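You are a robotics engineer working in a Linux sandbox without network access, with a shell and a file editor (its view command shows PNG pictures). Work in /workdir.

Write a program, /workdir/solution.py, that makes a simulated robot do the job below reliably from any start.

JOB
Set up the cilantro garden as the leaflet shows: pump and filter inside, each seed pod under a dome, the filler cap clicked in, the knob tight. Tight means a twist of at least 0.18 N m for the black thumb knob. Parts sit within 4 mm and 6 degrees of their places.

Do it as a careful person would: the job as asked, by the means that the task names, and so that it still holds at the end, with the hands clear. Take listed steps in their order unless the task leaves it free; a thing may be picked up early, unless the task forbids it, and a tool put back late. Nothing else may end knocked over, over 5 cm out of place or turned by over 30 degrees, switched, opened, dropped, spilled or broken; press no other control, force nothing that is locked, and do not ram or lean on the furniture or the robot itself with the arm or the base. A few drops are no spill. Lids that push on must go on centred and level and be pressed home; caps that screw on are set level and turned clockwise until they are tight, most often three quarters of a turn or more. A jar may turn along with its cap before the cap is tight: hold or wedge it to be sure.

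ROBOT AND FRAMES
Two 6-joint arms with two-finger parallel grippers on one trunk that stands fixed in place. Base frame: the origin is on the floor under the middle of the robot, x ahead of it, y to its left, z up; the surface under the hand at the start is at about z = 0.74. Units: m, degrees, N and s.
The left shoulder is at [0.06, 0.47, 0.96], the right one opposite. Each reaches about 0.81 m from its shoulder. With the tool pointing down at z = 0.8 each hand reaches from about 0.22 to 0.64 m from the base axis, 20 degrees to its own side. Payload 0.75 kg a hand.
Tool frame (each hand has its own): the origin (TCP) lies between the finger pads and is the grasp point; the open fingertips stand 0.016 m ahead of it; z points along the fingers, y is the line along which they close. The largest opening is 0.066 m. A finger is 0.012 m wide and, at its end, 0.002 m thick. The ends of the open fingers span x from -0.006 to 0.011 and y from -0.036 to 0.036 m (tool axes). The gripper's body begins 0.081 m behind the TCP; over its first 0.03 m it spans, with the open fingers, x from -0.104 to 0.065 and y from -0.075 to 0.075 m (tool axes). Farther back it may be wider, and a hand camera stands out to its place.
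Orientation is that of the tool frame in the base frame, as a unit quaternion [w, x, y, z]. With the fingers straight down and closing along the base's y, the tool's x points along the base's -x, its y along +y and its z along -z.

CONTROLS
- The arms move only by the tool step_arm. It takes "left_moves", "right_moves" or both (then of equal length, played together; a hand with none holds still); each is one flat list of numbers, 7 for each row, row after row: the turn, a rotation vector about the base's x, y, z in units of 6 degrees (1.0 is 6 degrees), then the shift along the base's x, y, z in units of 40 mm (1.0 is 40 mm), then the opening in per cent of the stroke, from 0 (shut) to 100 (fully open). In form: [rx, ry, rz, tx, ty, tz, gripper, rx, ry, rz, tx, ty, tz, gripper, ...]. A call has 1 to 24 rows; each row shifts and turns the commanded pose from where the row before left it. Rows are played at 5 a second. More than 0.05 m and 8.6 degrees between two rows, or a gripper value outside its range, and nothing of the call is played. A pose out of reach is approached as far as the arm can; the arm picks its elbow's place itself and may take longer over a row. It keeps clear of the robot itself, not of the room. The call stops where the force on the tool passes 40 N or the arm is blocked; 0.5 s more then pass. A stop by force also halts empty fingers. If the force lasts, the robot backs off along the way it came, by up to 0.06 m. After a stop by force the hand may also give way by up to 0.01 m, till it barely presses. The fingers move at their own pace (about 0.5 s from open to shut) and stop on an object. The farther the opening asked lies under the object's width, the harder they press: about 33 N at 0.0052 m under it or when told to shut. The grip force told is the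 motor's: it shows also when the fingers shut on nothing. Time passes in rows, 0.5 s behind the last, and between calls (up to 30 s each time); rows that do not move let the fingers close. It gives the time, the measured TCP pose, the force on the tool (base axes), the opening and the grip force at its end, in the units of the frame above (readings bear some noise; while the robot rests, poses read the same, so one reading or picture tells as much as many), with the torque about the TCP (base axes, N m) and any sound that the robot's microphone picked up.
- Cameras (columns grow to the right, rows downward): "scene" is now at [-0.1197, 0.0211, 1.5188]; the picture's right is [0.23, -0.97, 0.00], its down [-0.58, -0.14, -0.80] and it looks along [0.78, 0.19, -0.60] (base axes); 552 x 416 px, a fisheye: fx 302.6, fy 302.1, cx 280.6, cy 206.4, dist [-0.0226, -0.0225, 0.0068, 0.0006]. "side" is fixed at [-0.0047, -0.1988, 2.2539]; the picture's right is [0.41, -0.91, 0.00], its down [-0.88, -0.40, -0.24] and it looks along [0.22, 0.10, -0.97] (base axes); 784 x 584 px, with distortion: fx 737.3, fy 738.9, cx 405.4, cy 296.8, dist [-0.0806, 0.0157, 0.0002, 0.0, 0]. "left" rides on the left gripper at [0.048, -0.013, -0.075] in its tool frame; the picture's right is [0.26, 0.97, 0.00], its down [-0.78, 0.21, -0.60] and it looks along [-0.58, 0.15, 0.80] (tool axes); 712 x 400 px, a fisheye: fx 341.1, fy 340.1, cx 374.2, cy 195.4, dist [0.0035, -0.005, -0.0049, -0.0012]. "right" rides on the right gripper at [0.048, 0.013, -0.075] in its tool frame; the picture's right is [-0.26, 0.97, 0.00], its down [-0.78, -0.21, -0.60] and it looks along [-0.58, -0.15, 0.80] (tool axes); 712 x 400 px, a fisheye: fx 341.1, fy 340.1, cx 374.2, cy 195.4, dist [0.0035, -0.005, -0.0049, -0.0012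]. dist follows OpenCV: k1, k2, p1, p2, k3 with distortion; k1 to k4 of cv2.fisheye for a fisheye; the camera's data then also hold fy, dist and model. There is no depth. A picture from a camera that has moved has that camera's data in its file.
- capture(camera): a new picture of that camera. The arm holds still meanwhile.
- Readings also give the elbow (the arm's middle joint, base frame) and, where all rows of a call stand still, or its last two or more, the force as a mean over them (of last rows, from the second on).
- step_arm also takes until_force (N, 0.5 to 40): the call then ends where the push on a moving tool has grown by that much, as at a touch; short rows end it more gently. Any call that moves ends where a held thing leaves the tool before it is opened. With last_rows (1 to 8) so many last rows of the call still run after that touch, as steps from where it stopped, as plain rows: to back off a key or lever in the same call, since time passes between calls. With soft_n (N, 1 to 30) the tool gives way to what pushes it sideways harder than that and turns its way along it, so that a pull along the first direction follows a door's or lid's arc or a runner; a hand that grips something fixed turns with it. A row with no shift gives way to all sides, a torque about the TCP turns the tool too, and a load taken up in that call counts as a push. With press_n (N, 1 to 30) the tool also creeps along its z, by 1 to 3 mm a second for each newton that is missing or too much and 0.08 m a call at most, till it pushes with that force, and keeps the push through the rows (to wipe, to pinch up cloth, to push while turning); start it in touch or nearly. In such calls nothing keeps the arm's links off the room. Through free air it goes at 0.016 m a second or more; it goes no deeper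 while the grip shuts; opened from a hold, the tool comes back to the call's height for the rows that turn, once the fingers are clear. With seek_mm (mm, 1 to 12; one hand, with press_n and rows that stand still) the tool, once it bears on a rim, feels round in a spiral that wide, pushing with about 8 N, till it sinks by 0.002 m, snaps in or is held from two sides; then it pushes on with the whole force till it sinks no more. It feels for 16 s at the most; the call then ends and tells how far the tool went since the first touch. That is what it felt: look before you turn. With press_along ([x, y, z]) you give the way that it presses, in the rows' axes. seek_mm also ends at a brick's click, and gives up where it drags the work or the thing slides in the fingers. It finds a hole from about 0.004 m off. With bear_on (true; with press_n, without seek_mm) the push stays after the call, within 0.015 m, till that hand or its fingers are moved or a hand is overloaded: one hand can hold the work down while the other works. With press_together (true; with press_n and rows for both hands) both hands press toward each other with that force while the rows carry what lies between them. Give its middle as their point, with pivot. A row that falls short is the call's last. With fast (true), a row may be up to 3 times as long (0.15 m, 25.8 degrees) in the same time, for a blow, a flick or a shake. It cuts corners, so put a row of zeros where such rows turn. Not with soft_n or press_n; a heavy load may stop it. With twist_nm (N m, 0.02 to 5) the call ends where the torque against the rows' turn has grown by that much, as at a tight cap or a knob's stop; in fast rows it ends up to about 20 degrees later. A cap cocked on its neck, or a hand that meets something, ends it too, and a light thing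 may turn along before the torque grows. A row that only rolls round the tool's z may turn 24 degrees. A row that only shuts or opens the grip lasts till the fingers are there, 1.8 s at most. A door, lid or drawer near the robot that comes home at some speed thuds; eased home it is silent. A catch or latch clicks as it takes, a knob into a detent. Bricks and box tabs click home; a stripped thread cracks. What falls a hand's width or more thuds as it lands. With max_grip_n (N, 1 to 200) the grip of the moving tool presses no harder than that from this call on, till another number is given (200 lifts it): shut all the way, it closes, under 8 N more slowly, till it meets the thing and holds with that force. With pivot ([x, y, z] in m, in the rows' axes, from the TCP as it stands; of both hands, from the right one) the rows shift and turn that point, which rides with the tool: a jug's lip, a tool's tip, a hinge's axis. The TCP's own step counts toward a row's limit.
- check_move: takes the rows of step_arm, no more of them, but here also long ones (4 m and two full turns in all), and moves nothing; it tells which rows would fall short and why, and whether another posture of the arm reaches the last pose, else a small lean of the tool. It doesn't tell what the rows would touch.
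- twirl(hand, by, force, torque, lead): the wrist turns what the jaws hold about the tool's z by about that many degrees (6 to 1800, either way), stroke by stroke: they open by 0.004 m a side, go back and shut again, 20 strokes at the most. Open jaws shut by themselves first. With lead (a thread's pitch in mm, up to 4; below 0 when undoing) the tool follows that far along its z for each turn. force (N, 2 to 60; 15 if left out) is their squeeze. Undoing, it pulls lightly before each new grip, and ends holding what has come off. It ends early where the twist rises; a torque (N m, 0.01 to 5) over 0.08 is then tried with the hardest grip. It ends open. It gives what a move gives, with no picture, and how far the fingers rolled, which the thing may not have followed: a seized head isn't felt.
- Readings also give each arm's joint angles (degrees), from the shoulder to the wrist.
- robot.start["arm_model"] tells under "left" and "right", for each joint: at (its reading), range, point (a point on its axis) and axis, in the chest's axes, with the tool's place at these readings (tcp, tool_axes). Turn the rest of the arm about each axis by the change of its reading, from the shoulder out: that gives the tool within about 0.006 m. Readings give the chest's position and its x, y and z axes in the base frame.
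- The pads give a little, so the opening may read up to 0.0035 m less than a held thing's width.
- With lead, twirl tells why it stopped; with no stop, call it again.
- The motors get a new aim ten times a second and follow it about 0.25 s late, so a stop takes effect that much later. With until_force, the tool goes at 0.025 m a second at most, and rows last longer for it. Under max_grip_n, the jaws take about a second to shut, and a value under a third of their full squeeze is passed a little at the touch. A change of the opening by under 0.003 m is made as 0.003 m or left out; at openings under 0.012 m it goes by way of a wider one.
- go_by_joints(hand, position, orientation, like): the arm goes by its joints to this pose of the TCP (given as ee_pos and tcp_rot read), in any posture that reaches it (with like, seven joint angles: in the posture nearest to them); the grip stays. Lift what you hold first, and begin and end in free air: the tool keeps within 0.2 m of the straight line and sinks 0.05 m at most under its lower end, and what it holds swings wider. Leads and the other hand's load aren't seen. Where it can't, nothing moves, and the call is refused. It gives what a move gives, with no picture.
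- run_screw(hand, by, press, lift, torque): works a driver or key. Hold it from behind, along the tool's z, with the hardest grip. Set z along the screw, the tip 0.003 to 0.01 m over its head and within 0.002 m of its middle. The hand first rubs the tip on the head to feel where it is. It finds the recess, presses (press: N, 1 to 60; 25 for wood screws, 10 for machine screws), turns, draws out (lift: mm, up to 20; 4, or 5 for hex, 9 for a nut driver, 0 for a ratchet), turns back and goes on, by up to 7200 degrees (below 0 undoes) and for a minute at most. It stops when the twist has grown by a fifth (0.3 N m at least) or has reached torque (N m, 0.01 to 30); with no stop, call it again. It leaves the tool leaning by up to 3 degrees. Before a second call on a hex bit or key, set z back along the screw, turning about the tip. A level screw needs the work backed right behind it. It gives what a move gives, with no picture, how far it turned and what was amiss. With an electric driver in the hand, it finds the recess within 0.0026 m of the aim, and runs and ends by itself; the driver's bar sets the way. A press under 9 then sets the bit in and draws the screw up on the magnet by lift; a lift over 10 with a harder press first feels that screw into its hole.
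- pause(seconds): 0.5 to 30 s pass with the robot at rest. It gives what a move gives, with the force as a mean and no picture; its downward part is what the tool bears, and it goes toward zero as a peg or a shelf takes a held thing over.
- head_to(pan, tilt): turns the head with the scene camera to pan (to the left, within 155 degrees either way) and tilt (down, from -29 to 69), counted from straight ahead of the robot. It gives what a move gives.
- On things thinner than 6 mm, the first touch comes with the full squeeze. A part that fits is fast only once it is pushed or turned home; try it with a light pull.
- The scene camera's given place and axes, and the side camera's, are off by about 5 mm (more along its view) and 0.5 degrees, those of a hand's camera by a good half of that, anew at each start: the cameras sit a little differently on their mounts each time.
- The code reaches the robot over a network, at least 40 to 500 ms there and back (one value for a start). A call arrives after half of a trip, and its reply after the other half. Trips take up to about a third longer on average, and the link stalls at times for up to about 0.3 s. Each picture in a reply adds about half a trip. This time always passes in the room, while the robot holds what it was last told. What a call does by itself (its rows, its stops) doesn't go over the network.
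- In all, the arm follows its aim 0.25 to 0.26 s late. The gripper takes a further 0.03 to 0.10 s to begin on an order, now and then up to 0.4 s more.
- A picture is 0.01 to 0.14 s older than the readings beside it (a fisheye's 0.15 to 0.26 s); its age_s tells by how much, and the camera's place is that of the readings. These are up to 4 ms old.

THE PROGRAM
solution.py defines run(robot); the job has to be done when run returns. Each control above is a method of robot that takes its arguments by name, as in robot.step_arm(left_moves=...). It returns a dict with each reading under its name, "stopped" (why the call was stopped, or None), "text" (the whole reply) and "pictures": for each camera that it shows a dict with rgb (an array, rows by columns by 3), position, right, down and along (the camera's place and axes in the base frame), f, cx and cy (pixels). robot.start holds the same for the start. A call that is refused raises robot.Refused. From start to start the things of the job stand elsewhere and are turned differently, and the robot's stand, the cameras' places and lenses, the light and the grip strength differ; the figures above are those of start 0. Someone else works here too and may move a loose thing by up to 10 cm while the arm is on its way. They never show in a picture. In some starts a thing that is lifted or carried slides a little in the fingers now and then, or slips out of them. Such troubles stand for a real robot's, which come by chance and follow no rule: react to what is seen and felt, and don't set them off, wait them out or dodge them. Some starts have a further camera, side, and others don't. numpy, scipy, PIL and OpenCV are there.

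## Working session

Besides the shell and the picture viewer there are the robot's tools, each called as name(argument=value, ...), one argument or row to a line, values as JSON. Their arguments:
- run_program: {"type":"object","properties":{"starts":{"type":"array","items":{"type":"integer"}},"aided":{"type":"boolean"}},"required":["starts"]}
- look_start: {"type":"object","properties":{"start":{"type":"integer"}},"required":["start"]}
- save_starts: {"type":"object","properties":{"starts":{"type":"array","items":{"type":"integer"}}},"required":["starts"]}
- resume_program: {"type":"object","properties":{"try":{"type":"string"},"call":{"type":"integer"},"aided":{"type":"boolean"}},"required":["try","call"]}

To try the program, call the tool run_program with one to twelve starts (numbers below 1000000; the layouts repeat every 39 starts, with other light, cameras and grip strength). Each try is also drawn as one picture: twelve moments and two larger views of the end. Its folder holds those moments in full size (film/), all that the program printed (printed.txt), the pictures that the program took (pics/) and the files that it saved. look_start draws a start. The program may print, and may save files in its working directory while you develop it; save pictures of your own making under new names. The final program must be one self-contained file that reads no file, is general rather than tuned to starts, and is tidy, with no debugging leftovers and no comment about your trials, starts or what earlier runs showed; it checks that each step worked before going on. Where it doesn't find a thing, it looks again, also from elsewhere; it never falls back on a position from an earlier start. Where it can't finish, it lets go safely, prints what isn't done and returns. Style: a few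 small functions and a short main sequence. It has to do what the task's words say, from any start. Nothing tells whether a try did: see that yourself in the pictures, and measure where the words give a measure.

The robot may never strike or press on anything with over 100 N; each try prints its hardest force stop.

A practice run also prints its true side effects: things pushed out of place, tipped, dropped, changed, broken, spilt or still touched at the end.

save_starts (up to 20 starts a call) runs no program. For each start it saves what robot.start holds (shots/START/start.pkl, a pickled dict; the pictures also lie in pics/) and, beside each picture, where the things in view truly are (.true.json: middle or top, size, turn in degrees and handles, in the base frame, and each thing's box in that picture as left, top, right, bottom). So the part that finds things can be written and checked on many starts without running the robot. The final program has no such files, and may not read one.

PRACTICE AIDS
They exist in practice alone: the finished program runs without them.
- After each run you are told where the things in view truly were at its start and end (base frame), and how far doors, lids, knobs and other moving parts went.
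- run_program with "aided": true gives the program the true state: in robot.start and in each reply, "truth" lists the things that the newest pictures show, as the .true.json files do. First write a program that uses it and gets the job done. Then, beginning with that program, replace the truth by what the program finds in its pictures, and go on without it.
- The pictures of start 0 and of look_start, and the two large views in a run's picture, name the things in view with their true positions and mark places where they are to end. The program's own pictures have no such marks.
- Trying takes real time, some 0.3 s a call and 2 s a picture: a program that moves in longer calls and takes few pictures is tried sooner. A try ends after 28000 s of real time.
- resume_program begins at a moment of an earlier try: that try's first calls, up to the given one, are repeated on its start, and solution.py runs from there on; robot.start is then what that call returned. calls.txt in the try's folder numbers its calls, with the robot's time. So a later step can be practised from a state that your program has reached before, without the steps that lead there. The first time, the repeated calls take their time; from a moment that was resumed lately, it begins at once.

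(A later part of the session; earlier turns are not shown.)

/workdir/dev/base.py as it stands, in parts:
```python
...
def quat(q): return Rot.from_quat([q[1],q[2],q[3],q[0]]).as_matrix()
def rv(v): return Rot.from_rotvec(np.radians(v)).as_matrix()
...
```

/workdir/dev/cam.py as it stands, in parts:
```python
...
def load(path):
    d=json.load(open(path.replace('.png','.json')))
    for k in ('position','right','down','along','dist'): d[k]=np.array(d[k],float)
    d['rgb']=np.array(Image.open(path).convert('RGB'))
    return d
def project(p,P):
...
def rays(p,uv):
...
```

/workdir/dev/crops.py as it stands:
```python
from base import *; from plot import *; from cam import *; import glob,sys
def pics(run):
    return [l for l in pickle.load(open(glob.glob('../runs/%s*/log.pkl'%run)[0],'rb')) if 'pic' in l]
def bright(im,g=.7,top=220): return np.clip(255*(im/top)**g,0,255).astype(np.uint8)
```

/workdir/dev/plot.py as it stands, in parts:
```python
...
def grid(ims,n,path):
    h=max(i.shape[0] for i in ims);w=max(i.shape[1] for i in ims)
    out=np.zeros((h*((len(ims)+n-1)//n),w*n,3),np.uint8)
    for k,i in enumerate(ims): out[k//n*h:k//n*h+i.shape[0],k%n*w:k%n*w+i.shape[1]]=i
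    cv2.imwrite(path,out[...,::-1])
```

View /workdir/tmp/m.png

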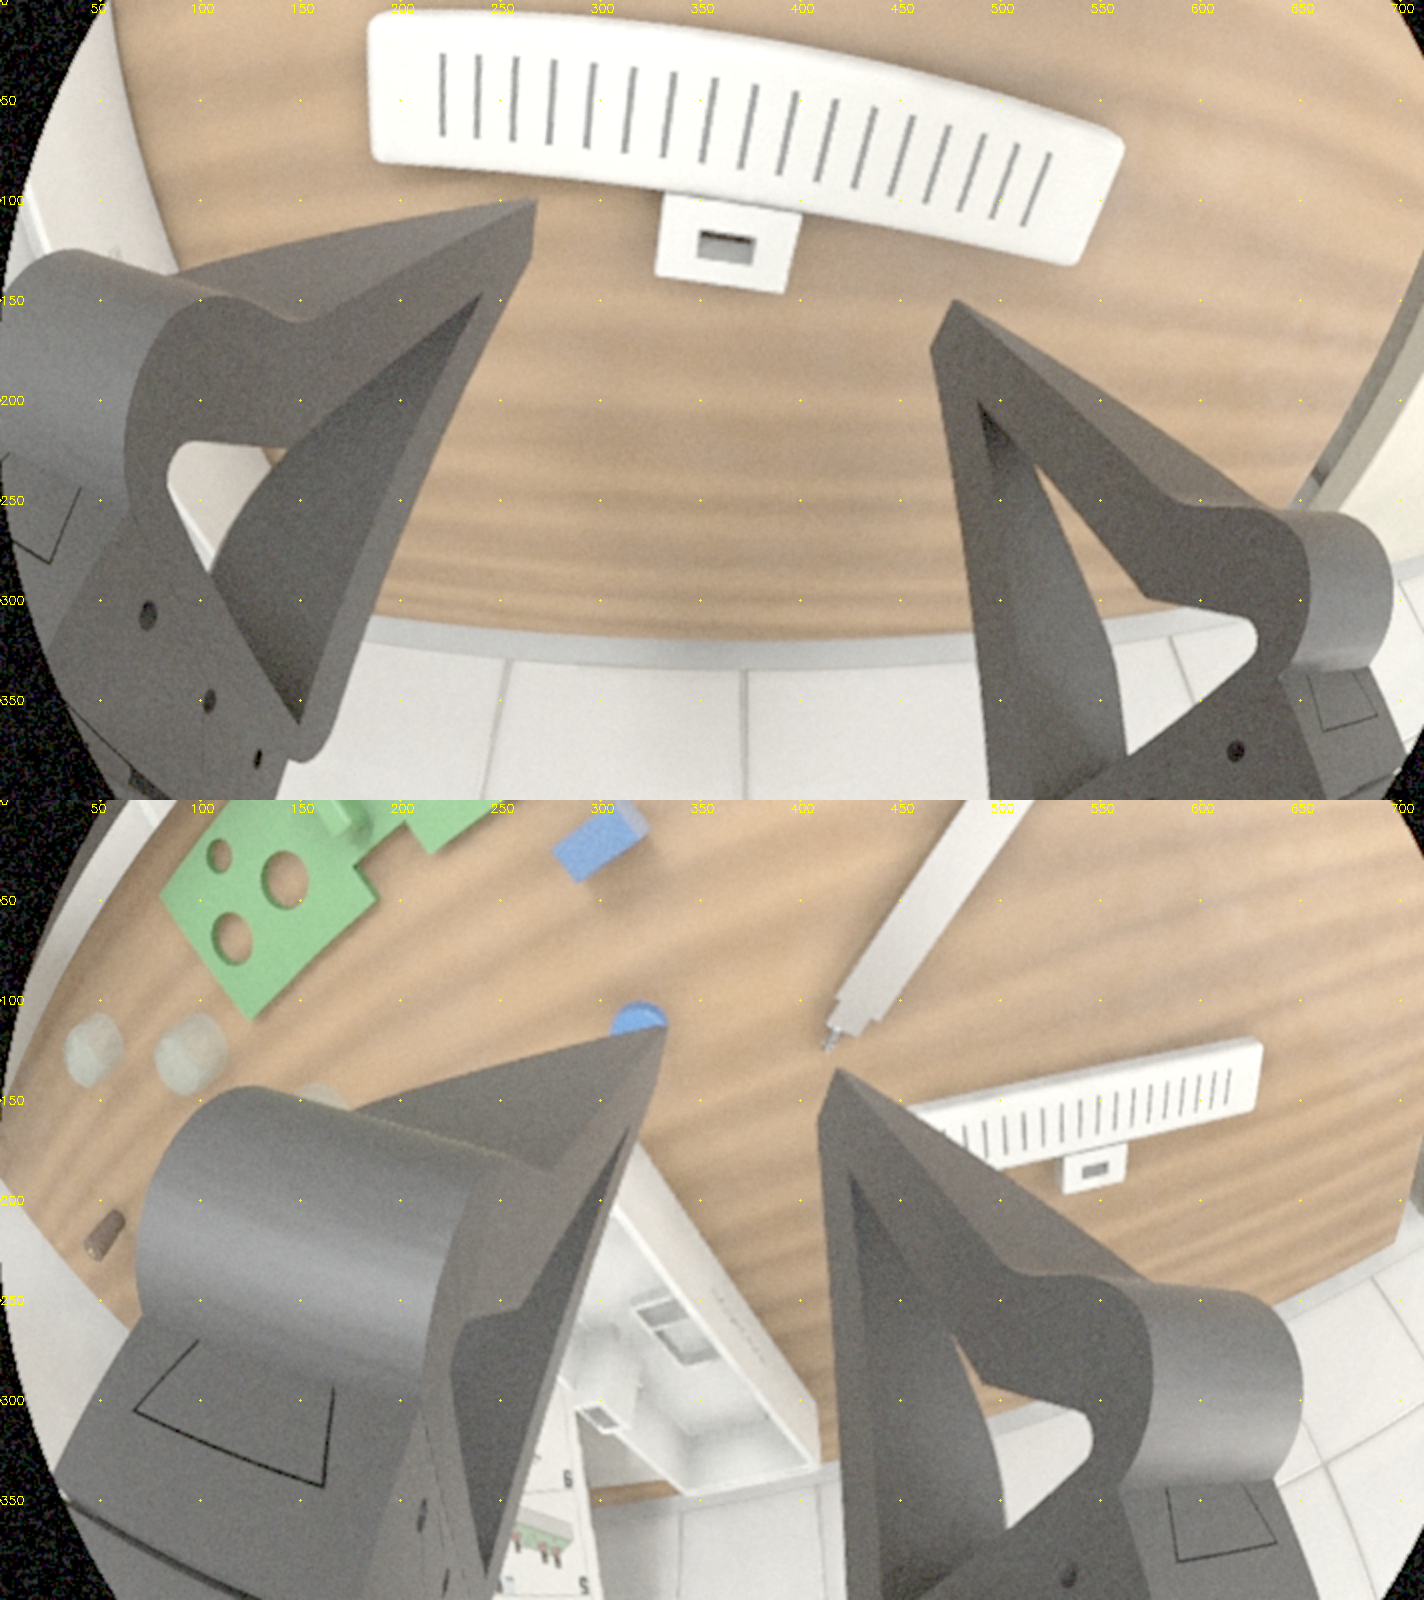

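```bash
cd /workdir/dev; python3 -c "
from crops import *
P=pics('006')
def toolcam(l):
    p=dict(l['pic']);R=l['R']
    p['position']=R.T@(p['position']-l['p'])
    for k in('right','down','along'):p[k]=R.T@p[k]
    return p
print([(toolcam(l)['position'],toolcam(l)['right'],toolcam(l)['down'],toolcam(l)['along']) for l in P[35:36]+P[0:1]])
for k in ('position','right','down','along'): print(k,np.mean([toolcam(l)[k] for l in P[12:]],0),np.std([toolcam(l)[k] for l in P[12:]],0))
c=toolcam(P[35])
def view(sg,gap):
    p=dict(c);M=np.diag([1,sg,1.]);p['position']=M@c['position']-[0,gap/2,0]
    for k in('right','down','along'):p[k]=M@c[k]
    return p
V=[view(-1,.066),view(1,.066),view(-1,.026),view(1,.026)]
F={'A':[(268,100),(478,149),(333,112),(419,133)],'B':[(266,128),(465,174),None,(409,160)],'notch':[(241,146),(489,198),(316,161),(424,183)],'D':[(150,161),(592,251),(277,184),(510,237)],'win':[(143,223),(572,298),(261,254),(491,291)],'dot':[(74,307),(617,375),(211,357),(534,387)],'neck':[(65,256),(640,339),(210,298),(560,343)],'sq':[(25,281),(662,365),(162,343),(589,380)],'C':[(150,361),None,(243,388),None]}
for k,uv in F.items():
    vs=[(v,u) for v,u in zip(V,uv) if u]
    X=tri(*zip(*vs));print(k,(X*1e3).round(1),[np.linalg.norm(project(v,X)-u).round(1) for v,u in vs])
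def plane(v,uv):
    r=rays(v,np.array(uv,float));return ((v['position']-r*v['position'][1]/r[1])*1e3).round(1)
print('far edge',[plane(V[0],u) for u in ((230,207),(200,277),(186,312),(165,365),(150,381))],[plane(V[1],u) for u in ((478,250),(486,310),(494,399))])
print('bulge',[plane(V[1],u) for u in ((625,254),(645,265),(655,295),(650,320))],[plane(V[0],u) for u in ((110,148),(85,160),(63,220))])
"

```

```text
[(array([ 0.0489, -0.0125, -0.0727]), array([ 0.2545,  0.9671, -0.0006]), array([-0.7768,  0.2041, -0.5957]), array([-0.5759,  0.152 ,  0.8032])), (array([ 0.0478,  0.012 , -0.0728]), array([-0.2571,  0.9664, -0.0001]), array([-0.7757, -0.2065, -0.5964]), array([-0.5763, -0.1532,  0.8027]))]
position [ 0.0484 -0.0127 -0.0741] [0.0003 0.0002 0.0006]
right [0.2551 0.9669 0.0003] [0.0009 0.0003 0.001 ]
down [-0.7757  0.2048 -0.5969] [0.0005 0.001  0.0007]
along [-0.5772  0.152   0.8023] [0.0007 0.0009 0.0005]
A [ 6.6  1.4 24.6] [np.float64(2.6), np.float64(0.3), np.float64(0.6), np.float64(3.1)]
B [-3.7  1.1 24.7] [np.float64(2.2), np.float64(0.5), np.float64(2.1)]
notch [0.3 2.8 5.5] [np.float64(4.2), np.float64(0.9), np.float64(0.8), np.float64(3.8)]
D [ 19.    6.2 -34. ] [np.float64(4.2), np.float64(0.8), np.float64(3.7), np.float64(3.3)]
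win [  8.6   7.1 -37.6] [np.float64(5.3), np.float64(1.1), np.float64(1.6), np.float64(3.2)]
dot [ 10.3   9.  -57. ] [np.float64(4.1), np.float64(0.8), np.float64(0.8), np.float64(2.9)]
neck [ 17.7   9.1 -53.9] [np.float64(4.0), np.float64(0.5), np.float64(3.6), np.float64(2.6)]
sq [ 17.9  12.3 -60.1] [np.float64(3.3), np.float64(0.5), np.float64(0.9), np.float64(3.0)]
C [-17.3   7.8 -50.9] [np.float64(0.4), np.float64(0.3)]
far edge [array([ -4.5,   0. , -14.6]), array([ -6. ,   0. , -34.7]), array([ -6.3,   0. , -43. ]), array([ -5.7,   0. , -54.5]), array([ -1.7,   0. , -59.2])] [array([-8.8,  0. , -7.7]), array([-12.6,   0. , -25.8]), array([-17.3,   0. , -48.5])]
bulge [array([ 27.5,   0. , -44.3]), array([ 29.4,   0. , -48.6]), array([ 28.3,   0. , -53.4]), array([ 25.7,   0. , -55.8])] [array([ 32.1,   0. , -50.5]), array([ 33.1,   0. , -54.2]), array([ 30.4,   0. , -58.7])]
```

```bash
cd /workdir/dev; cat > fing.py <<'EOF'
from crops import *
from scipy.optimize import least_squares
for side in('left','right'):
    out=[]
    for i in range(12):
        d=pickle.load(open(f'../shots/{i}/start.pkl','rb'));p=d['pictures'][side];R=quat(d[side+'_tcp_rot'])
        out.append(np.r_[R.T@(p['position']-d[side+'_ee_pos']),R.T@p['right'],R.T@p['down'],R.T@p['along'],p['f'],p['cx'],p['cy'],p['age_s']])
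    print(side,np.mean(out,0).round(4),np.std(out,0).round(4),sep='\n')
P=pics('006')
c0=dict(P[35]['pic']);c0['position']=np.array([.048,-.013,-.075]);A=np.array([[.2551,.9669,0],[-.7757,.2048,-.5969],[-.5772,.152,.8023]])
F={'A':[(268,100),(478,149),(333,112),(419,133)],'B':[(266,128),(465,174),None,(409,160)],'notch':[(241,146),(489,198),(316,161),(424,183)],'D':[(150,161),(592,251),(277,184),(510,237)],'win':[(143,223),(572,298),(261,254),(491,291)],'dot':[(74,307),(617,375),(211,357),(534,387)],'neck':[(65,256),(640,339),(210,298),(560,343)],'sq':[(25,281),(662,365),(162,343),(589,380)],'C':[(150,361),None,(243,388),None]}
S=[(-1,.066),(1,.066),(-1,.026),(1,.026)]
def res(x):
    c=dict(c0);c['position']=c0['position']+x[:3]*1e-3;B=A@rv(x[3:6]).T;c['right'],c['down'],c['along']=B
    r=[x[:3]/3,x[3:6]/.3]
    for k,uv in enumerate(F.values()):
        X=x[7+3*k:10+3*k]*1e-3
        for (sg,g),u in zip(S,uv):
            if u:r.append(project(c,[X[0],sg*(X[1]+(.066+(g-.066)*x[6])/2),X[2]])-u)
    return np.concatenate(r)
s=least_squares(res,np.r_[np.zeros(6),1,np.tile([0,0,-10.],len(F))]);print(s.x[:7],np.abs(s.fun).max())
for k,n in enumerate(F):print(n,s.x[7+3*k:10+3*k].round(1))
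EOF
python3 fing.py; python3 -c "
from crops import *
ims=[]
for i in range(12):
  for side in('left','right'):
    p=pickle.load(open(f'../shots/{i}/start.pkl','rb'))['pictures'][side]['rgb'];ims.append(bright(p[60:230,200:530]))
grid(ims,6,'../tmp/m.png')"
```

```text
left
[  0.0483  -0.0127  -0.0747   0.2561   0.9667   0.0005  -0.7756   0.2058  -0.5967  -0.5769   0.1524   0.8025 341.1    374.2    195.4      0.1961]
[0.0002 0.0001 0.0001 0.0011 0.0003 0.0009 0.0007 0.001  0.001  0.0009 0.0012 0.0008 0.     0.     0.     0.0269]
right
[  0.0482   0.0129  -0.074   -0.2566   0.9665  -0.0004  -0.7755  -0.2061  -0.5967  -0.5768  -0.1528   0.8025 341.1    374.2    195.4      0.1904]
[0.0008 0.0005 0.0002 0.001  0.0003 0.0008 0.0009 0.0008 0.001  0.0009 0.001  0.0007 0.     0.     0.     0.0182]
[-0.0002  0.0001  0.     -0.2362 -0.     -0.1237  1.0771] 3.392809869375924
A [ 4.3  2.9 25.2]
B [-6.1  2.5 24.8]
notch [-2.4  4.5  5.8]
D [ 16.9   8.1 -34.9]
win [  6.1   9.1 -38.7]
dot [  7.7  11.2 -58.8]
neck [ 15.3  11.4 -55.4]
sq [ 15.6  14.6 -62. ]
C [-24.   10.3 -51.4]
```

View /workdir/tmp/m.png

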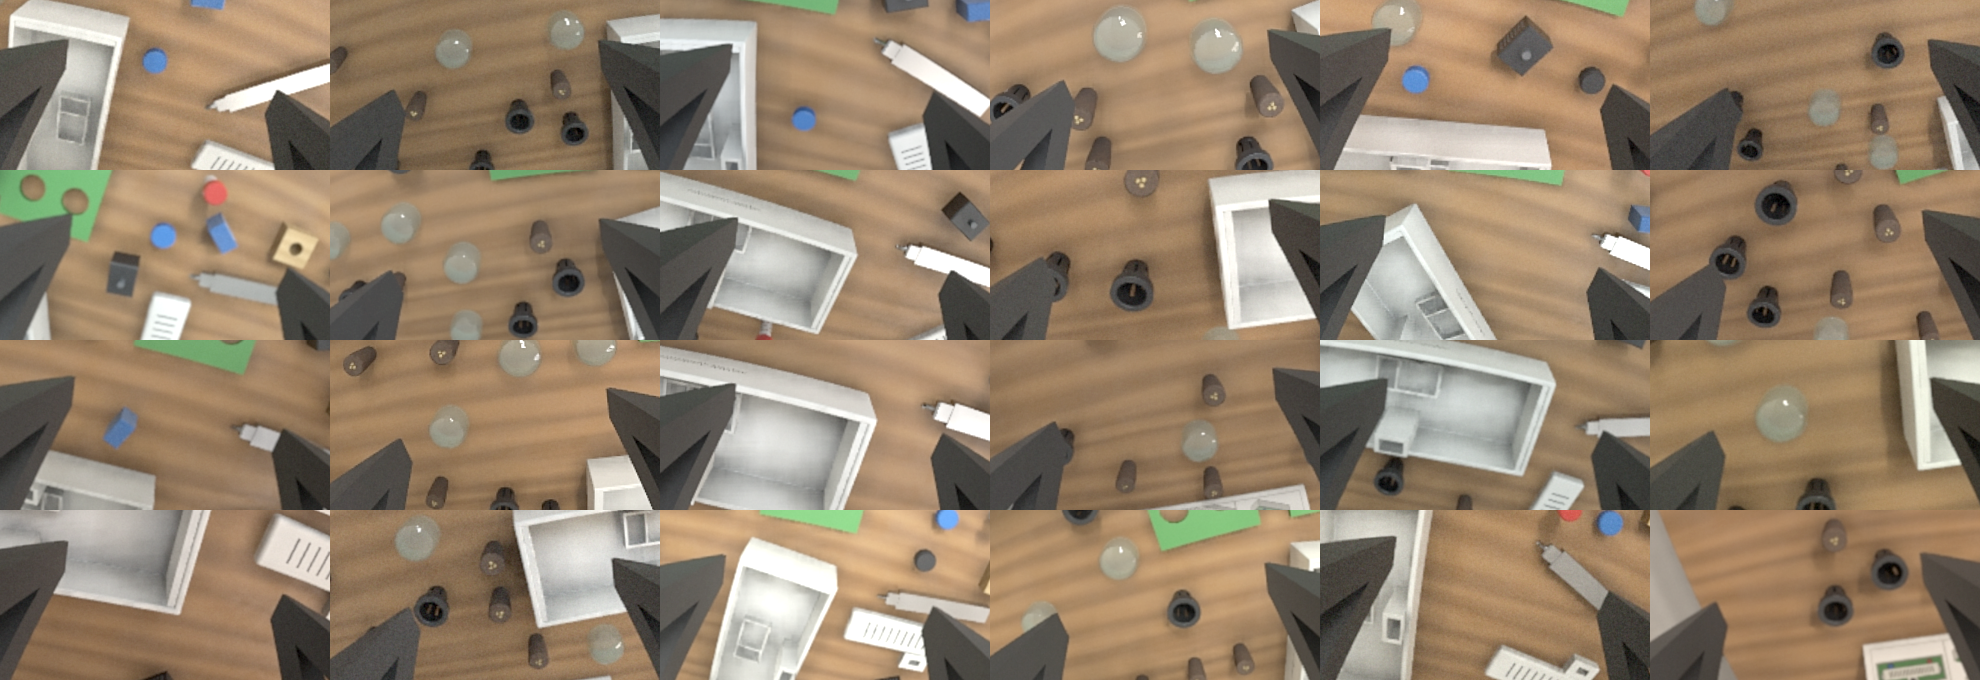

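```bash
cd /workdir/dev; cat > vis.py <<'EOF'
import numpy as np, cv2
from scipy.spatial.transform import Rotation
np.set_printoptions(precision=4, suppress=True, linewidth=170)

def pose(p=(0,0,0), turn=(0,0,0)):
    T=np.eye(4); T[:3,:3]=Rotation.from_rotvec(turn,degrees=True).as_matrix(); T[:3,3]=p; return T
def turn_of(T): return Rotation.from_matrix(T[:3,:3]).as_rotvec(degrees=True)
def apply(T,P): return np.asarray(P)@T[:3,:3].T+T[:3,3]
inv=np.linalg.inv
def unit(v): return v/(np.linalg.norm(v,axis=-1,keepdims=True)+1e-12)
def twist(x): return pose(x[:3],x[3:])
def untwist(T): return np.r_[T[:3,3],turn_of(T)]

def box(x,y,z0,z1,sx,sy,solid=True): return (False,solid,x,y,z0,z1,sx/2,sy/2)
def cone(x,y,z0,z1,d0,d1=None,solid=True): return (True,solid,x,y,z0,z1,d0/2,(d1 or d0)/2)

class Shape:
    """A solid made of boxes and cones (mm) that are added or cut away in turn."""
    def __init__(s,*prims,step=2.5,marks=()):
        s.prims=prims;s.step=step
        P,D=[],[]
        for rnd,_,x,y,z0,z1,a,b in prims:
            if rnd:
                for z,r in((z0,a),(z1,b)):
                    t=np.linspace(0,2*np.pi,int(2*np.pi*r/step)+8,endpoint=False)
                    P.append(np.c_[x+r*np.cos(t),y+r*np.sin(t),z+0*t]);D.append(np.c_[-np.sin(t),np.cos(t),0*t])
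            else:
                c,h=np.array([x,y,(z0+z1)/2]),np.array([a,b,(z1-z0)/2])
                for k in range(3):
                    n=max(1,int(2*h[k]/step));t=(np.arange(n)+.5)/n*2-1
                    for u,v in((1,1),(1,-1),(-1,1),(-1,-1)):
                        P.append(c+h*np.roll(np.c_[t,u+0*t,v+0*t],k,1));D.append(np.tile(np.eye(3)[k],(n,1)))
        P,D=np.vstack(P),np.vstack(D)
        u=np.where(np.abs(D[:,2:])>.5,[1.,0,0],[0,0,1.]);v=np.cross(D,u)
        t=(np.arange(8)+.5)*np.pi/4
        ring=.3*(u[:,None]*np.cos(t)[:,None]+v[:,None]*np.sin(t)[:,None])
        ins=s.distance((P[:,None]+ring)/1e3)<0;n=ins.sum(1)
        keep=(n>0)&(n<4)
        s.points,s.dirs=P[keep]/1e3,D[keep];s.out=-unit((ring*ins[...,None]).sum(1))[keep]
    def distance(s,P):
        X,Y,Z=np.moveaxis(np.asarray(P,np.float32)*1e3,-1,0);out=np.full(X.shape,1e4,np.float32)
        for rnd,solid,x,y,z0,z1,a,b in s.prims:
            if rnd: d=np.hypot(X-x,Y-y)-(a+(b-a)*np.clip((Z-z0)/(z1-z0),0,1))
            else: d=np.maximum(np.abs(X-x)-a,np.abs(Y-y)-b)
            d=np.maximum(d,np.maximum(z0-Z,Z-z1)-1e-3)
            out=np.minimum(out,d) if solid else np.maximum(out,-d)
        return out/1e3
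    def outline(s,eye):
        """Edge points, their directions and outward ways, with the cones' flanks as seen from eye."""
        P,D,N=[s.points],[s.dirs],[s.out]
        for rnd,solid,x,y,z0,z1,a,b in s.prims:
            if not(rnd and solid): continue
            e=eye*1e3-[x,y,z0];c=(a+(b-a)/(z1-z0)*e[2])/np.hypot(e[0],e[1])
            if abs(c)<1:
                for t in np.arctan2(e[1],e[0])+np.array([1,-1])*np.arccos(c):
                    n=np.array([np.cos(t),np.sin(t),0]);A,B=[x,y,z0]+a*n,[x,y,z1]+b*n
                    k=max(1,int((z1-z0)/s.step));f=(np.arange(k)[:,None]+.5)/k
                    P.append((A+(B-A)*f)/1e3);D.append(np.tile(unit(B-A),(k,1)));N.append(np.tile(n,(k,1)))
        return np.vstack(P),np.vstack(D),np.vstack(N)
    def hides(s,P,eye):
        t=np.geomspace(.0008,.2,90)[:,None]
        return (s.distance(P[:,None]+unit(eye-P)[:,None]*t)<-1e-4).any(1)

class View:
    def __init__(s,pic):
        s.pic=pic;s.rgb=pic['rgb'];s.h,s.w=s.rgb.shape[:2]
        s.read=np.eye(4);s.read[:3]=np.c_[pic['right'],pic['down'],pic['along'],pic['position']]
        s.read[:3,:3]=Rotation.from_matrix(s.read[:3,:3]).as_matrix()
        s.T=s.read.copy()
        f=cv2.GaussianBlur(s.rgb.astype(np.float32),(0,0),.9);f-=.4*f.mean(2,keepdims=True)
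        s.gx,s.gy=(cv2.Sobel(f,cv2.CV_32F,*d,scale=1/8) for d in((1,0),(0,1)))
        s.noise=float(np.median(np.linalg.norm(s.gx,axis=2)))
        s.free=np.zeros((s.h,s.w),np.uint8);s.free[3:-3,3:-3]=1
    def pixels(s,C):
        """Camera-frame points to pixels."""
        p=s.pic;k=p['dist'];r=np.hypot(C[...,0],C[...,1])+1e-12;t=np.arctan2(r,C[...,2]);u=np.minimum(t*t,1.7)
        m=t*(1+u*(k[0]+u*(k[1]+u*(k[2]+u*k[3]))))/r
        return np.stack([p['cx']+p['f']*C[...,0]*m,p['cy']+p['fy']*C[...,1]*m],-1)
    def project(s,P): return s.pixels(apply(inv(s.T),P))
    def rays(s,uv):
        p=s.pic;k=p['dist'];xy=(np.asarray(uv,float)-[p['cx'],p['cy']])/[p['f'],p['fy']];d=np.linalg.norm(xy,axis=-1,keepdims=True)+1e-12;t=d
        for _ in range(8):
            u=np.minimum(t*t,1.7);t=d/(1+u*(k[0]+u*(k[1]+u*(k[2]+u*k[3]))))
        return np.concatenate([xy/d*np.sin(t),np.cos(t)],-1)@s.T[:3,:3].T
    def at(s,img,uv):
        uv=np.asarray(uv,np.float32);f=uv.reshape(-1,2);n=len(f);f=np.resize(f,(-(-n//512)*512,2)).reshape(-1,512,2)
        out=cv2.remap(img,f,None,cv2.INTER_LINEAR)
        return out.reshape(-1,*img.shape[2:])[:n].reshape(*uv.shape[:-1],*img.shape[2:])
    def edge(s,uv,n):
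        gx,gy=s.at(s.gx,uv),s.at(s.gy,uv);a,b=n[...,:1],n[...,1:]
        return np.maximum(np.linalg.norm(gx*a+gy*b,axis=-1)-np.linalg.norm(gy*a-gx*b,axis=-1),0)

def visible(view,shape,T,others=()):
    eye=apply(inv(T),view.T[:3,3]);P,D,N=shape.outline(eye)
    ok=view.at(view.free,view.project(apply(T,P)))>0
    P,D,N=P[ok],D[ok],N[ok]
    ok=~shape.hides(P+N*1e-4,eye)
    for o,U in others: ok&=~o.hides(apply(inv(U)@T,P+N*1e-4),apply(inv(U),view.T[:3,3]))
    return P[ok],D[ok]
def normals(view,T,P,D):
    uv=view.project(apply(T,P));d=unit(view.project(apply(T,P+D*1e-4))-uv)
    return uv,np.c_[-d[:,1],d[:,0]]
def jac(view,T,P,pivot):
    """Pixel change per unit twist (m, degrees) about pivot's frame."""
    W=apply(T,P);uv=view.project(W);e=np.array([1e-5]*3+[1e-2]*3)
    return np.stack([(view.project(apply(pivot@twist(np.eye(6)[k]*e[k])@inv(pivot),W))-uv)/e[k] for k in range(6)],-1)
def match(view,uv,n,reach):
    t=np.arange(-reach-.5,reach+.6,.5)
    g=view.edge(uv[:,None]+n[:,None]*t[:,None],n[:,None])
    peak=(g[:,1:-1]>=g[:,:-2])&(g[:,1:-1]>g[:,2:]);w=g[:,1:-1]/(g[:,1:-1]+4*view.noise)
    k=np.argmax(peak*w*np.exp(-(t[1:-1]/reach)**2),1);i=np.arange(len(uv))
    a,b,c=g[i,k],g[i,k+1],g[i,k+2]
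    off=t[k+1]+.25*np.clip((a-c)/(a-2*b+c-1e-6),-1,1)
    return off,peak[i,k]*np.clip(w[i,k]*2-.4,0,1)
def search(view,T,P,D,pivot,span,px=2.):
    uv,n=normals(view,T,P,D)
    if len(P)>250: i=np.linspace(0,len(P)-1,250).astype(int);P,uv,n=P[i],uv[i],n[i]
    J=jac(view,T,P,pivot);rate=np.sqrt((J**2).sum(1).mean(0))
    axes=[np.linspace(-a,a,2*int(np.ceil(a*r/px))+1) for a,r in zip(span,rate)]
    X=np.stack(np.meshgrid(*axes),-1).reshape(-1,6)
    if not hasattr(view,'maps'):
        maps=[]
        for t in np.arange(8)*np.pi/8:
            a,b=np.float32(np.cos(t)),np.float32(np.sin(t))
            g=np.maximum(np.linalg.norm(view.gx*a+view.gy*b,axis=-1)-np.linalg.norm(view.gy*a-view.gx*b,axis=-1),0)
            maps.append(np.where(view.free>0,cv2.GaussianBlur(g/(g+4*view.noise),(0,0),.8),.15))
        view.maps=np.array(maps,np.float32)
    b=np.round(np.arctan2(n[:,1],n[:,0])*8/np.pi).astype(int)%8
    sc=np.zeros(len(X))
    for i in range(0,len(X),4000):
        q=uv+np.einsum('nij,kj->kni',J,X[i:i+4000],optimize=True)+.5
        sc[i:i+4000]=view.maps[b,np.clip(q[...,1],0,view.h-1).astype(int),np.clip(q[...,0],0,view.w-1).astype(int)].mean(1)
    k=np.argmax(sc);return X[k],sc[k]
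def fit(view,shape,T,sigma,span=None,others=(),pivot=None,reaches=(5,4,3,2,2,1.5)):
    if pivot is None: pivot=pose(T[:3,3])
    sigma=np.array(sigma,float)+1e-7;x=np.zeros(6);now=lambda:pivot@twist(x)@inv(pivot)@T
    P,D=visible(view,shape,T,others)
    if len(P)<8: return T,0.,None
    if span is not None: x,_=search(view,T,P,D,pivot,span)
    for it,reach in enumerate(reaches):
        U=now()
        if it in(0,3):P,D=visible(view,shape,U,others)
        if len(P)<8: return T,0.,None
        uv,n=normals(view,U,P,D);off,w=match(view,uv,n,reach)
        J=np.einsum('ni,nij->nj',n,jac(view,U,P,pivot@pose(x[:3])));dx=np.zeros(6)
        for _ in range(4):
            W=w/(1+((off-J@dx)/(reach/3))**2)/4
            H=J.T@(J*W[:,None]);dx=np.linalg.solve(H+np.diag(sigma**-2),J.T@(W*off)-x/sigma**2)
        x=x+dx
    return now(),float(np.mean(w*(np.abs(off-J@dx)<1.))),H
def draw(view,items,scale=2,crop=None,others=()):
    im=cv2.resize(np.clip(255*(view.rgb/230)**.75,0,255).astype(np.uint8),None,fx=scale,fy=scale,interpolation=cv2.INTER_CUBIC);pts=[]
    for k,(shape,T) in enumerate(items):
        P,D=visible(view,shape,T,others);uv=(view.project(apply(T,P))+.5)*scale-.5;pts.append(uv)
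        for u in uv: cv2.circle(im,tuple(np.round(u*16).astype(int)),14,[(255,0,255),(0,255,255),(255,255,0),(0,255,0)][k%4],-1,cv2.LINE_AA,4)
    if crop:
        c=np.vstack(pts);c=(c.min(0)+c.max(0))/2 if len(c) else np.array([356,200])*scale
        im=cv2.getRectSubPix(im,crop,tuple(float(v) for v in np.round(c)))
    return im
EOF
cat > fing2.py <<'EOF'
from crops import *
from vis import *
from scipy.optimize import least_squares
MOUNT={}
for side,sg in(('left',1),('right',-1)):
    T=np.eye(4);T[:3]=np.c_[[.2563*sg,.9666,0],[-.7756,.2059*sg,-.5967],[-.5769,.1526*sg,.8025],[.0483,-.0128*sg,-.0745]];T[:3,:3]=Rotation.from_matrix(T[:3,:3]).as_matrix();MOUNT[side]=T
# vertices: outer back, tip near, tip far, far edge back
V0=np.array([[21,14,-20],[5,0.3,16],[-4.6,0,15.7],[-15,4,-25.]])
def segs(V,gap,t=None):
    P,D=[],[]
    for sg in(-1,1):
        W=(V/1e3+[0,gap/2,0])*[1,sg,1]
        for k,n in((0,24),(1,10),(2,24)):
            f=np.linspace(.1,.9,n)[:,None];P.append(W[k]+(W[k+1]-W[k])*f);D.append(np.tile(unit(W[k+1]-W[k]),(n,1)))
    return np.vstack(P),np.vstack(D)
if __name__=='__main__':
    data=[]
    for i in range(12):
        for side in('left','right'):
            v=View(pickle.load(open(f'../shots/{i}/start.pkl','rb'))['pictures'][side]);v.T=MOUNT[side];data.append((v,.066,len(data)))
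    P6=pics('006')
    for l in P6[40:44]: v=View(l['pic']);v.T=MOUNT['left'];data.append((v,l['gap'],0))
    V=V0.copy();X=np.zeros((24,6))
    for v,g,k in data[:24]:
        P,D=segs(V,g);X[k],sc=search(v,np.eye(4),P,D,np.eye(4),[.008,.008,.008,0,0,0],1.5)
    for reach in(8,6,4,3,2,2,2):
        obs=[]
        for v,g,k in data:
            P,D=segs(V,g);uv,n=normals(v,twist(X[k]),P,D);off,w=match(v,uv,n,reach);obs.append((uv+n*off[:,None],n,w))
        def res(x):
            Vx=x[:12].reshape(4,3);Xx=x[12:].reshape(24,3);r=[(Vx-V0).ravel()/5,Xx.ravel()/3,[(Vx[1,2]+Vx[2,2]-32)*20,Xx[:,0].mean()*5,Xx[:,1].mean()*0]]
            for (v,g,k),(t,n,w) in zip(data,obs):
                P,_=segs(Vx,g);r.append(w*((v.project(P+Xx[k]/1e3)-t)*n).sum(1))
            return np.concatenate(r)
        s=least_squares(res,np.r_[V.ravel(),X[:,:3].ravel()*1e3],loss='soft_l1',f_scale=.5,max_nfev=8);V=s.x[:12].reshape(4,3);X[:,:3]=s.x[12:].reshape(24,3)/1e3
    print(V.round(2));print((X[:,:3]*1e3).round(1).T);print(X[0::2,:3].mean(0),X[1::2,:3].mean(0),X[:,:3].std(0));print(np.sqrt((s.fun[87:].reshape(len(data),-1)**2).mean(1)).round(2))
    ims=[]
    for v,g,k in data[:4]+data[24:]:
        im=cv2.resize(bright(v.rgb,.6),None,fx=1.5,fy=1.5);P,_=segs(V,g)
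        for u in (v.project(P+X[k,:3])+.5)*1.5-.5: cv2.circle(im,tuple(np.round(u*16).astype(int)),14,(255,0,255),-1,cv2.LINE_AA,4)
        ims.append(im[100:450,180:930])
    grid(ims,2,'../tmp/m.png')
EOF
time python3 fing2.py
```

```text
[[ 18.11  19.42 -16.87]
 [  7.52   0.06  16.09]
 [ -1.81  -0.05  15.91]
 [-16.15   3.9  -24.58]]
[[-0.6 -0.5 -2.7  1.   5.  -2.1 -0.  -1.7 -0.7  5.8 -1.2 -0.3  0.7 -3.2 -1.3  4.1  1.2  1.9  2.9 -4.4 -2.5 -3.6  4.1 -1.4]
 [-1.3 -2.3 -0.5  1.5  0.3  1.3  0.9 -2.9  2.7 -0.5 -1.3 -1.4  0.4 -0.4  1.3  1.6 -0.7  0.2 -1.3  1.7 -2.1 -1.4  0.5 -1.9]
 [ 2.9  4.3  5.8  6.2 -2.6  6.8 -2.4  1.5 -1.2 -2.9 -0.7  2.2  2.1  2.3  3.  -0.2 -0.8 -1.3  0.7  4.1  1.9  0.6  1.4  4. ]]
[ 0.0004 -0.0001  0.0009] [-0.0004 -0.0004  0.0023] [0.0027 0.0015 0.0027]
[0.47 0.53 0.55 0.54 0.48 0.35 0.6  0.58 0.5  0.52 0.51 0.54 0.56 0.42 0.53 0.45 0.52 0.45 0.52 0.62 0.57 0.57 0.5  0.46 0.48 0.43 0.48 0.48]
real	0m17.193s
user	0m23.049s
sys	0m0.876s
```

View /workdir/tmp/m.png

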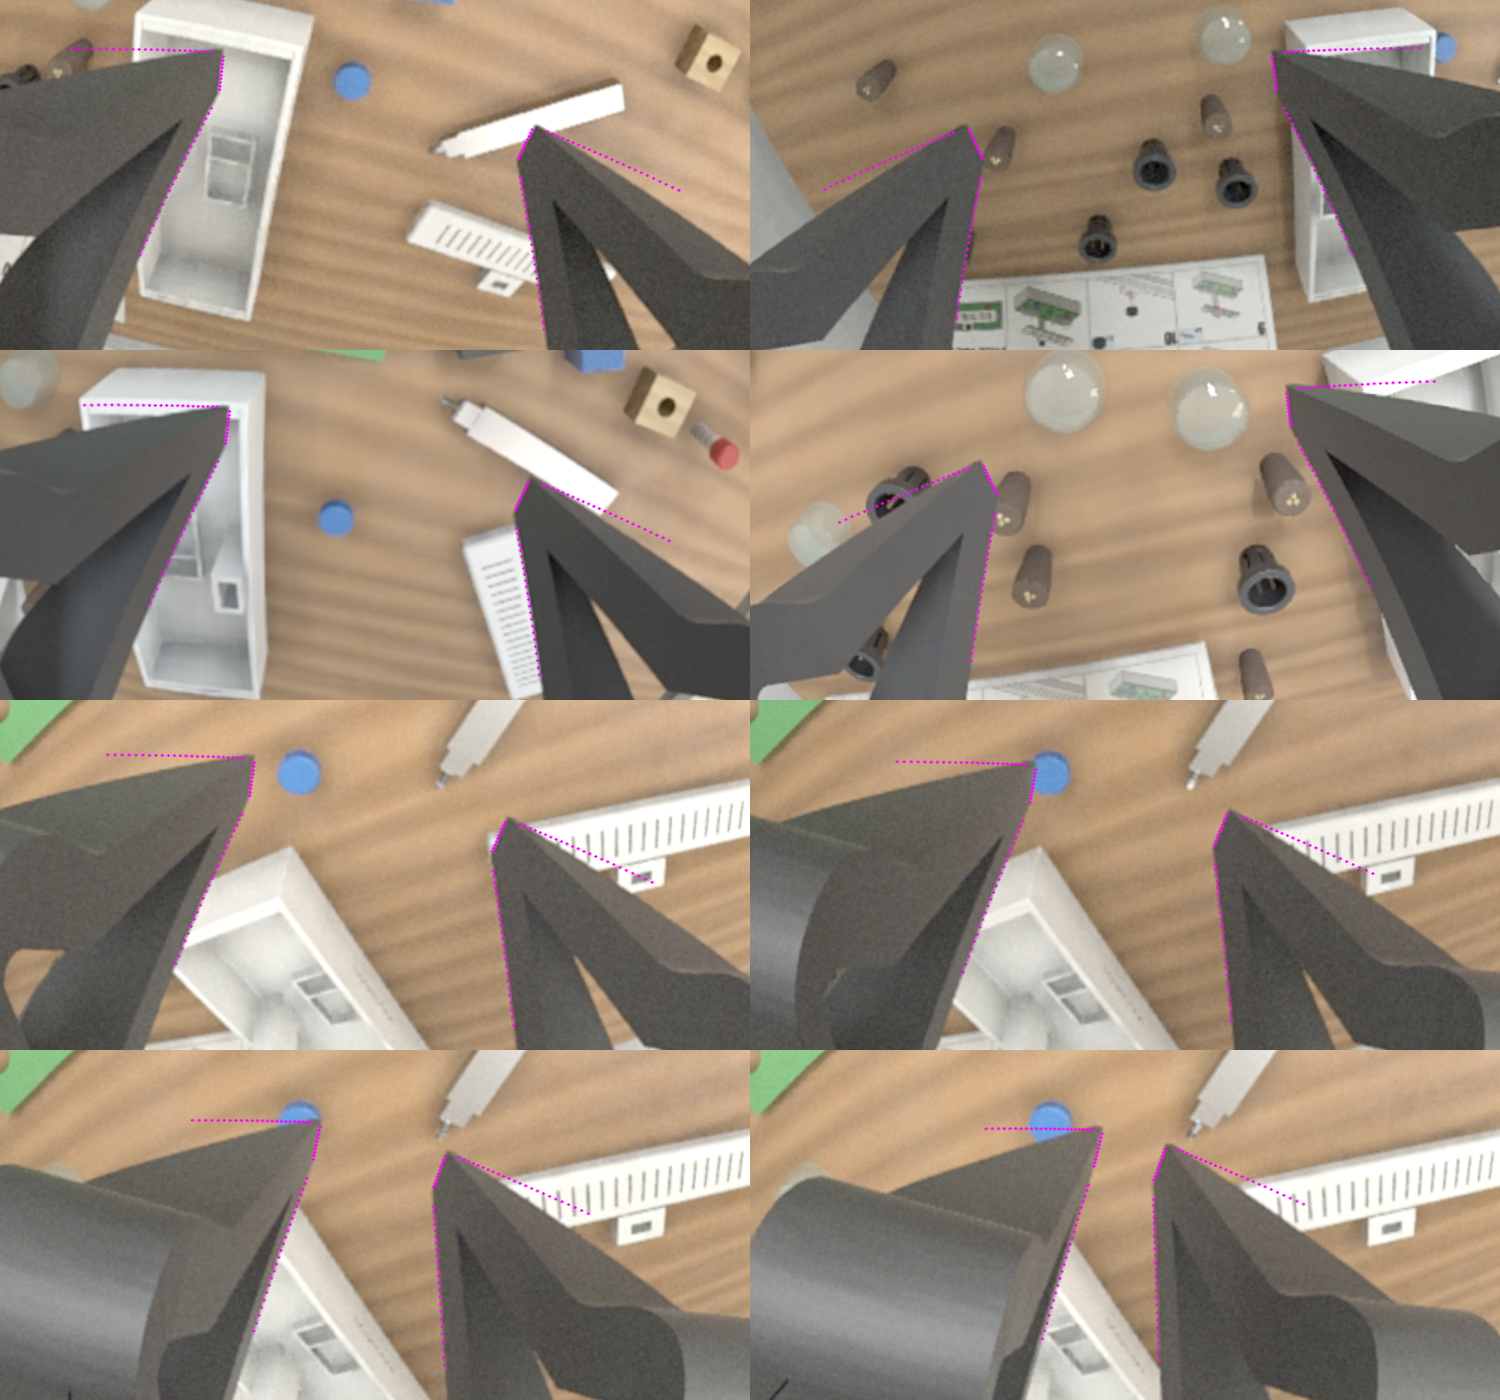

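```bash
cd /workdir/dev; python3 - <<'EOF'
from fing2 import *
P=pics('006');v=View(P[35]['pic']);v.T=MOUNT['left'].copy();v.T[:3,3]-=np.array([-.6,-1.3,2.9])/1e3
N=[];d=[]
for sg,a,b in((-1,(268,100),(90,135)),(1,(478,149),(645,255))):
    n=unit(np.cross(v.rays(a),v.rays(b)))*[1,sg,1];c=v.T[:3,3]*[1,sg,1]-[0,.033,0];N.append(n);d.append(n@c)
for z in(.016,-.02,-.04): print(np.linalg.solve(np.vstack([N,[0,0,1]]),d+[z])*1e3)
EOF
```

```text
[ 9.2529 -3.6884 16.    ]
[ 18.7368   6.1626 -20.    ]
[ 24.0056  11.6354 -40.    ]
```

```bash
cd /workdir/dev; sed -i 's/V0=np.array(\[\[21,14,-20\],\[5,0.3,16\],\[-4.6,0,15.7\],\[-15,4,-25.\]\])/V0=np.array([[17.8,9.5,-20],[7.5,0.1,16],[-1.8,0,15.9],[-16,3.9,-24.6]])/; s/Xx\[:,0\].mean()\*5,Xx\[:,1\].mean()\*0\]/Xx[:,0].mean()*5,0]/; s/for reach in(8,6,4,3,2,2,2)/for reach in(10,8,6,4,3,2,2,2)/' fing2.py; python3 fing2.py
```

```text
[[ 14.78  17.84 -19.03]
 [  8.42   0.16  16.5 ]
 [ -1.72  -0.16  15.5 ]
 [-16.31   4.09 -25.1 ]]
[[-0.6 -0.5 -2.8  1.1  5.1 -2.2  0.1 -2.  -0.8  5.5 -1.2 -0.3  0.9 -3.1 -1.4  4.1  1.2  1.8  2.9 -4.4 -2.5 -3.6  4.2 -1.4]
 [-1.3 -2.3 -0.5  1.6  0.3  1.3  0.9 -2.9  2.7 -0.5 -1.3 -1.3  0.4 -0.4  1.2  1.6 -0.7  0.2 -1.4  1.7 -2.1 -1.4  0.5 -1.9]
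 [ 2.8  4.4  5.9  6.3 -2.4  6.8 -2.2  0.9 -1.4 -4.4 -0.6  2.4  2.5  2.5  2.9 -0.1 -0.7 -1.4  0.6  4.3  2.   0.6  1.8  3.9]]
[ 0.0004 -0.0001  0.0009] [-0.0004 -0.0003  0.0022] [0.0027 0.0015 0.0028]
[0.3  0.44 0.6  0.33 0.24 0.22 0.4  0.44 0.42 0.47 0.47 0.52 0.39 0.31 0.47 0.35 0.43 0.26 0.33 0.47 0.71 0.26 0.63 0.49 0.3  0.29 0.33 0.38]
```

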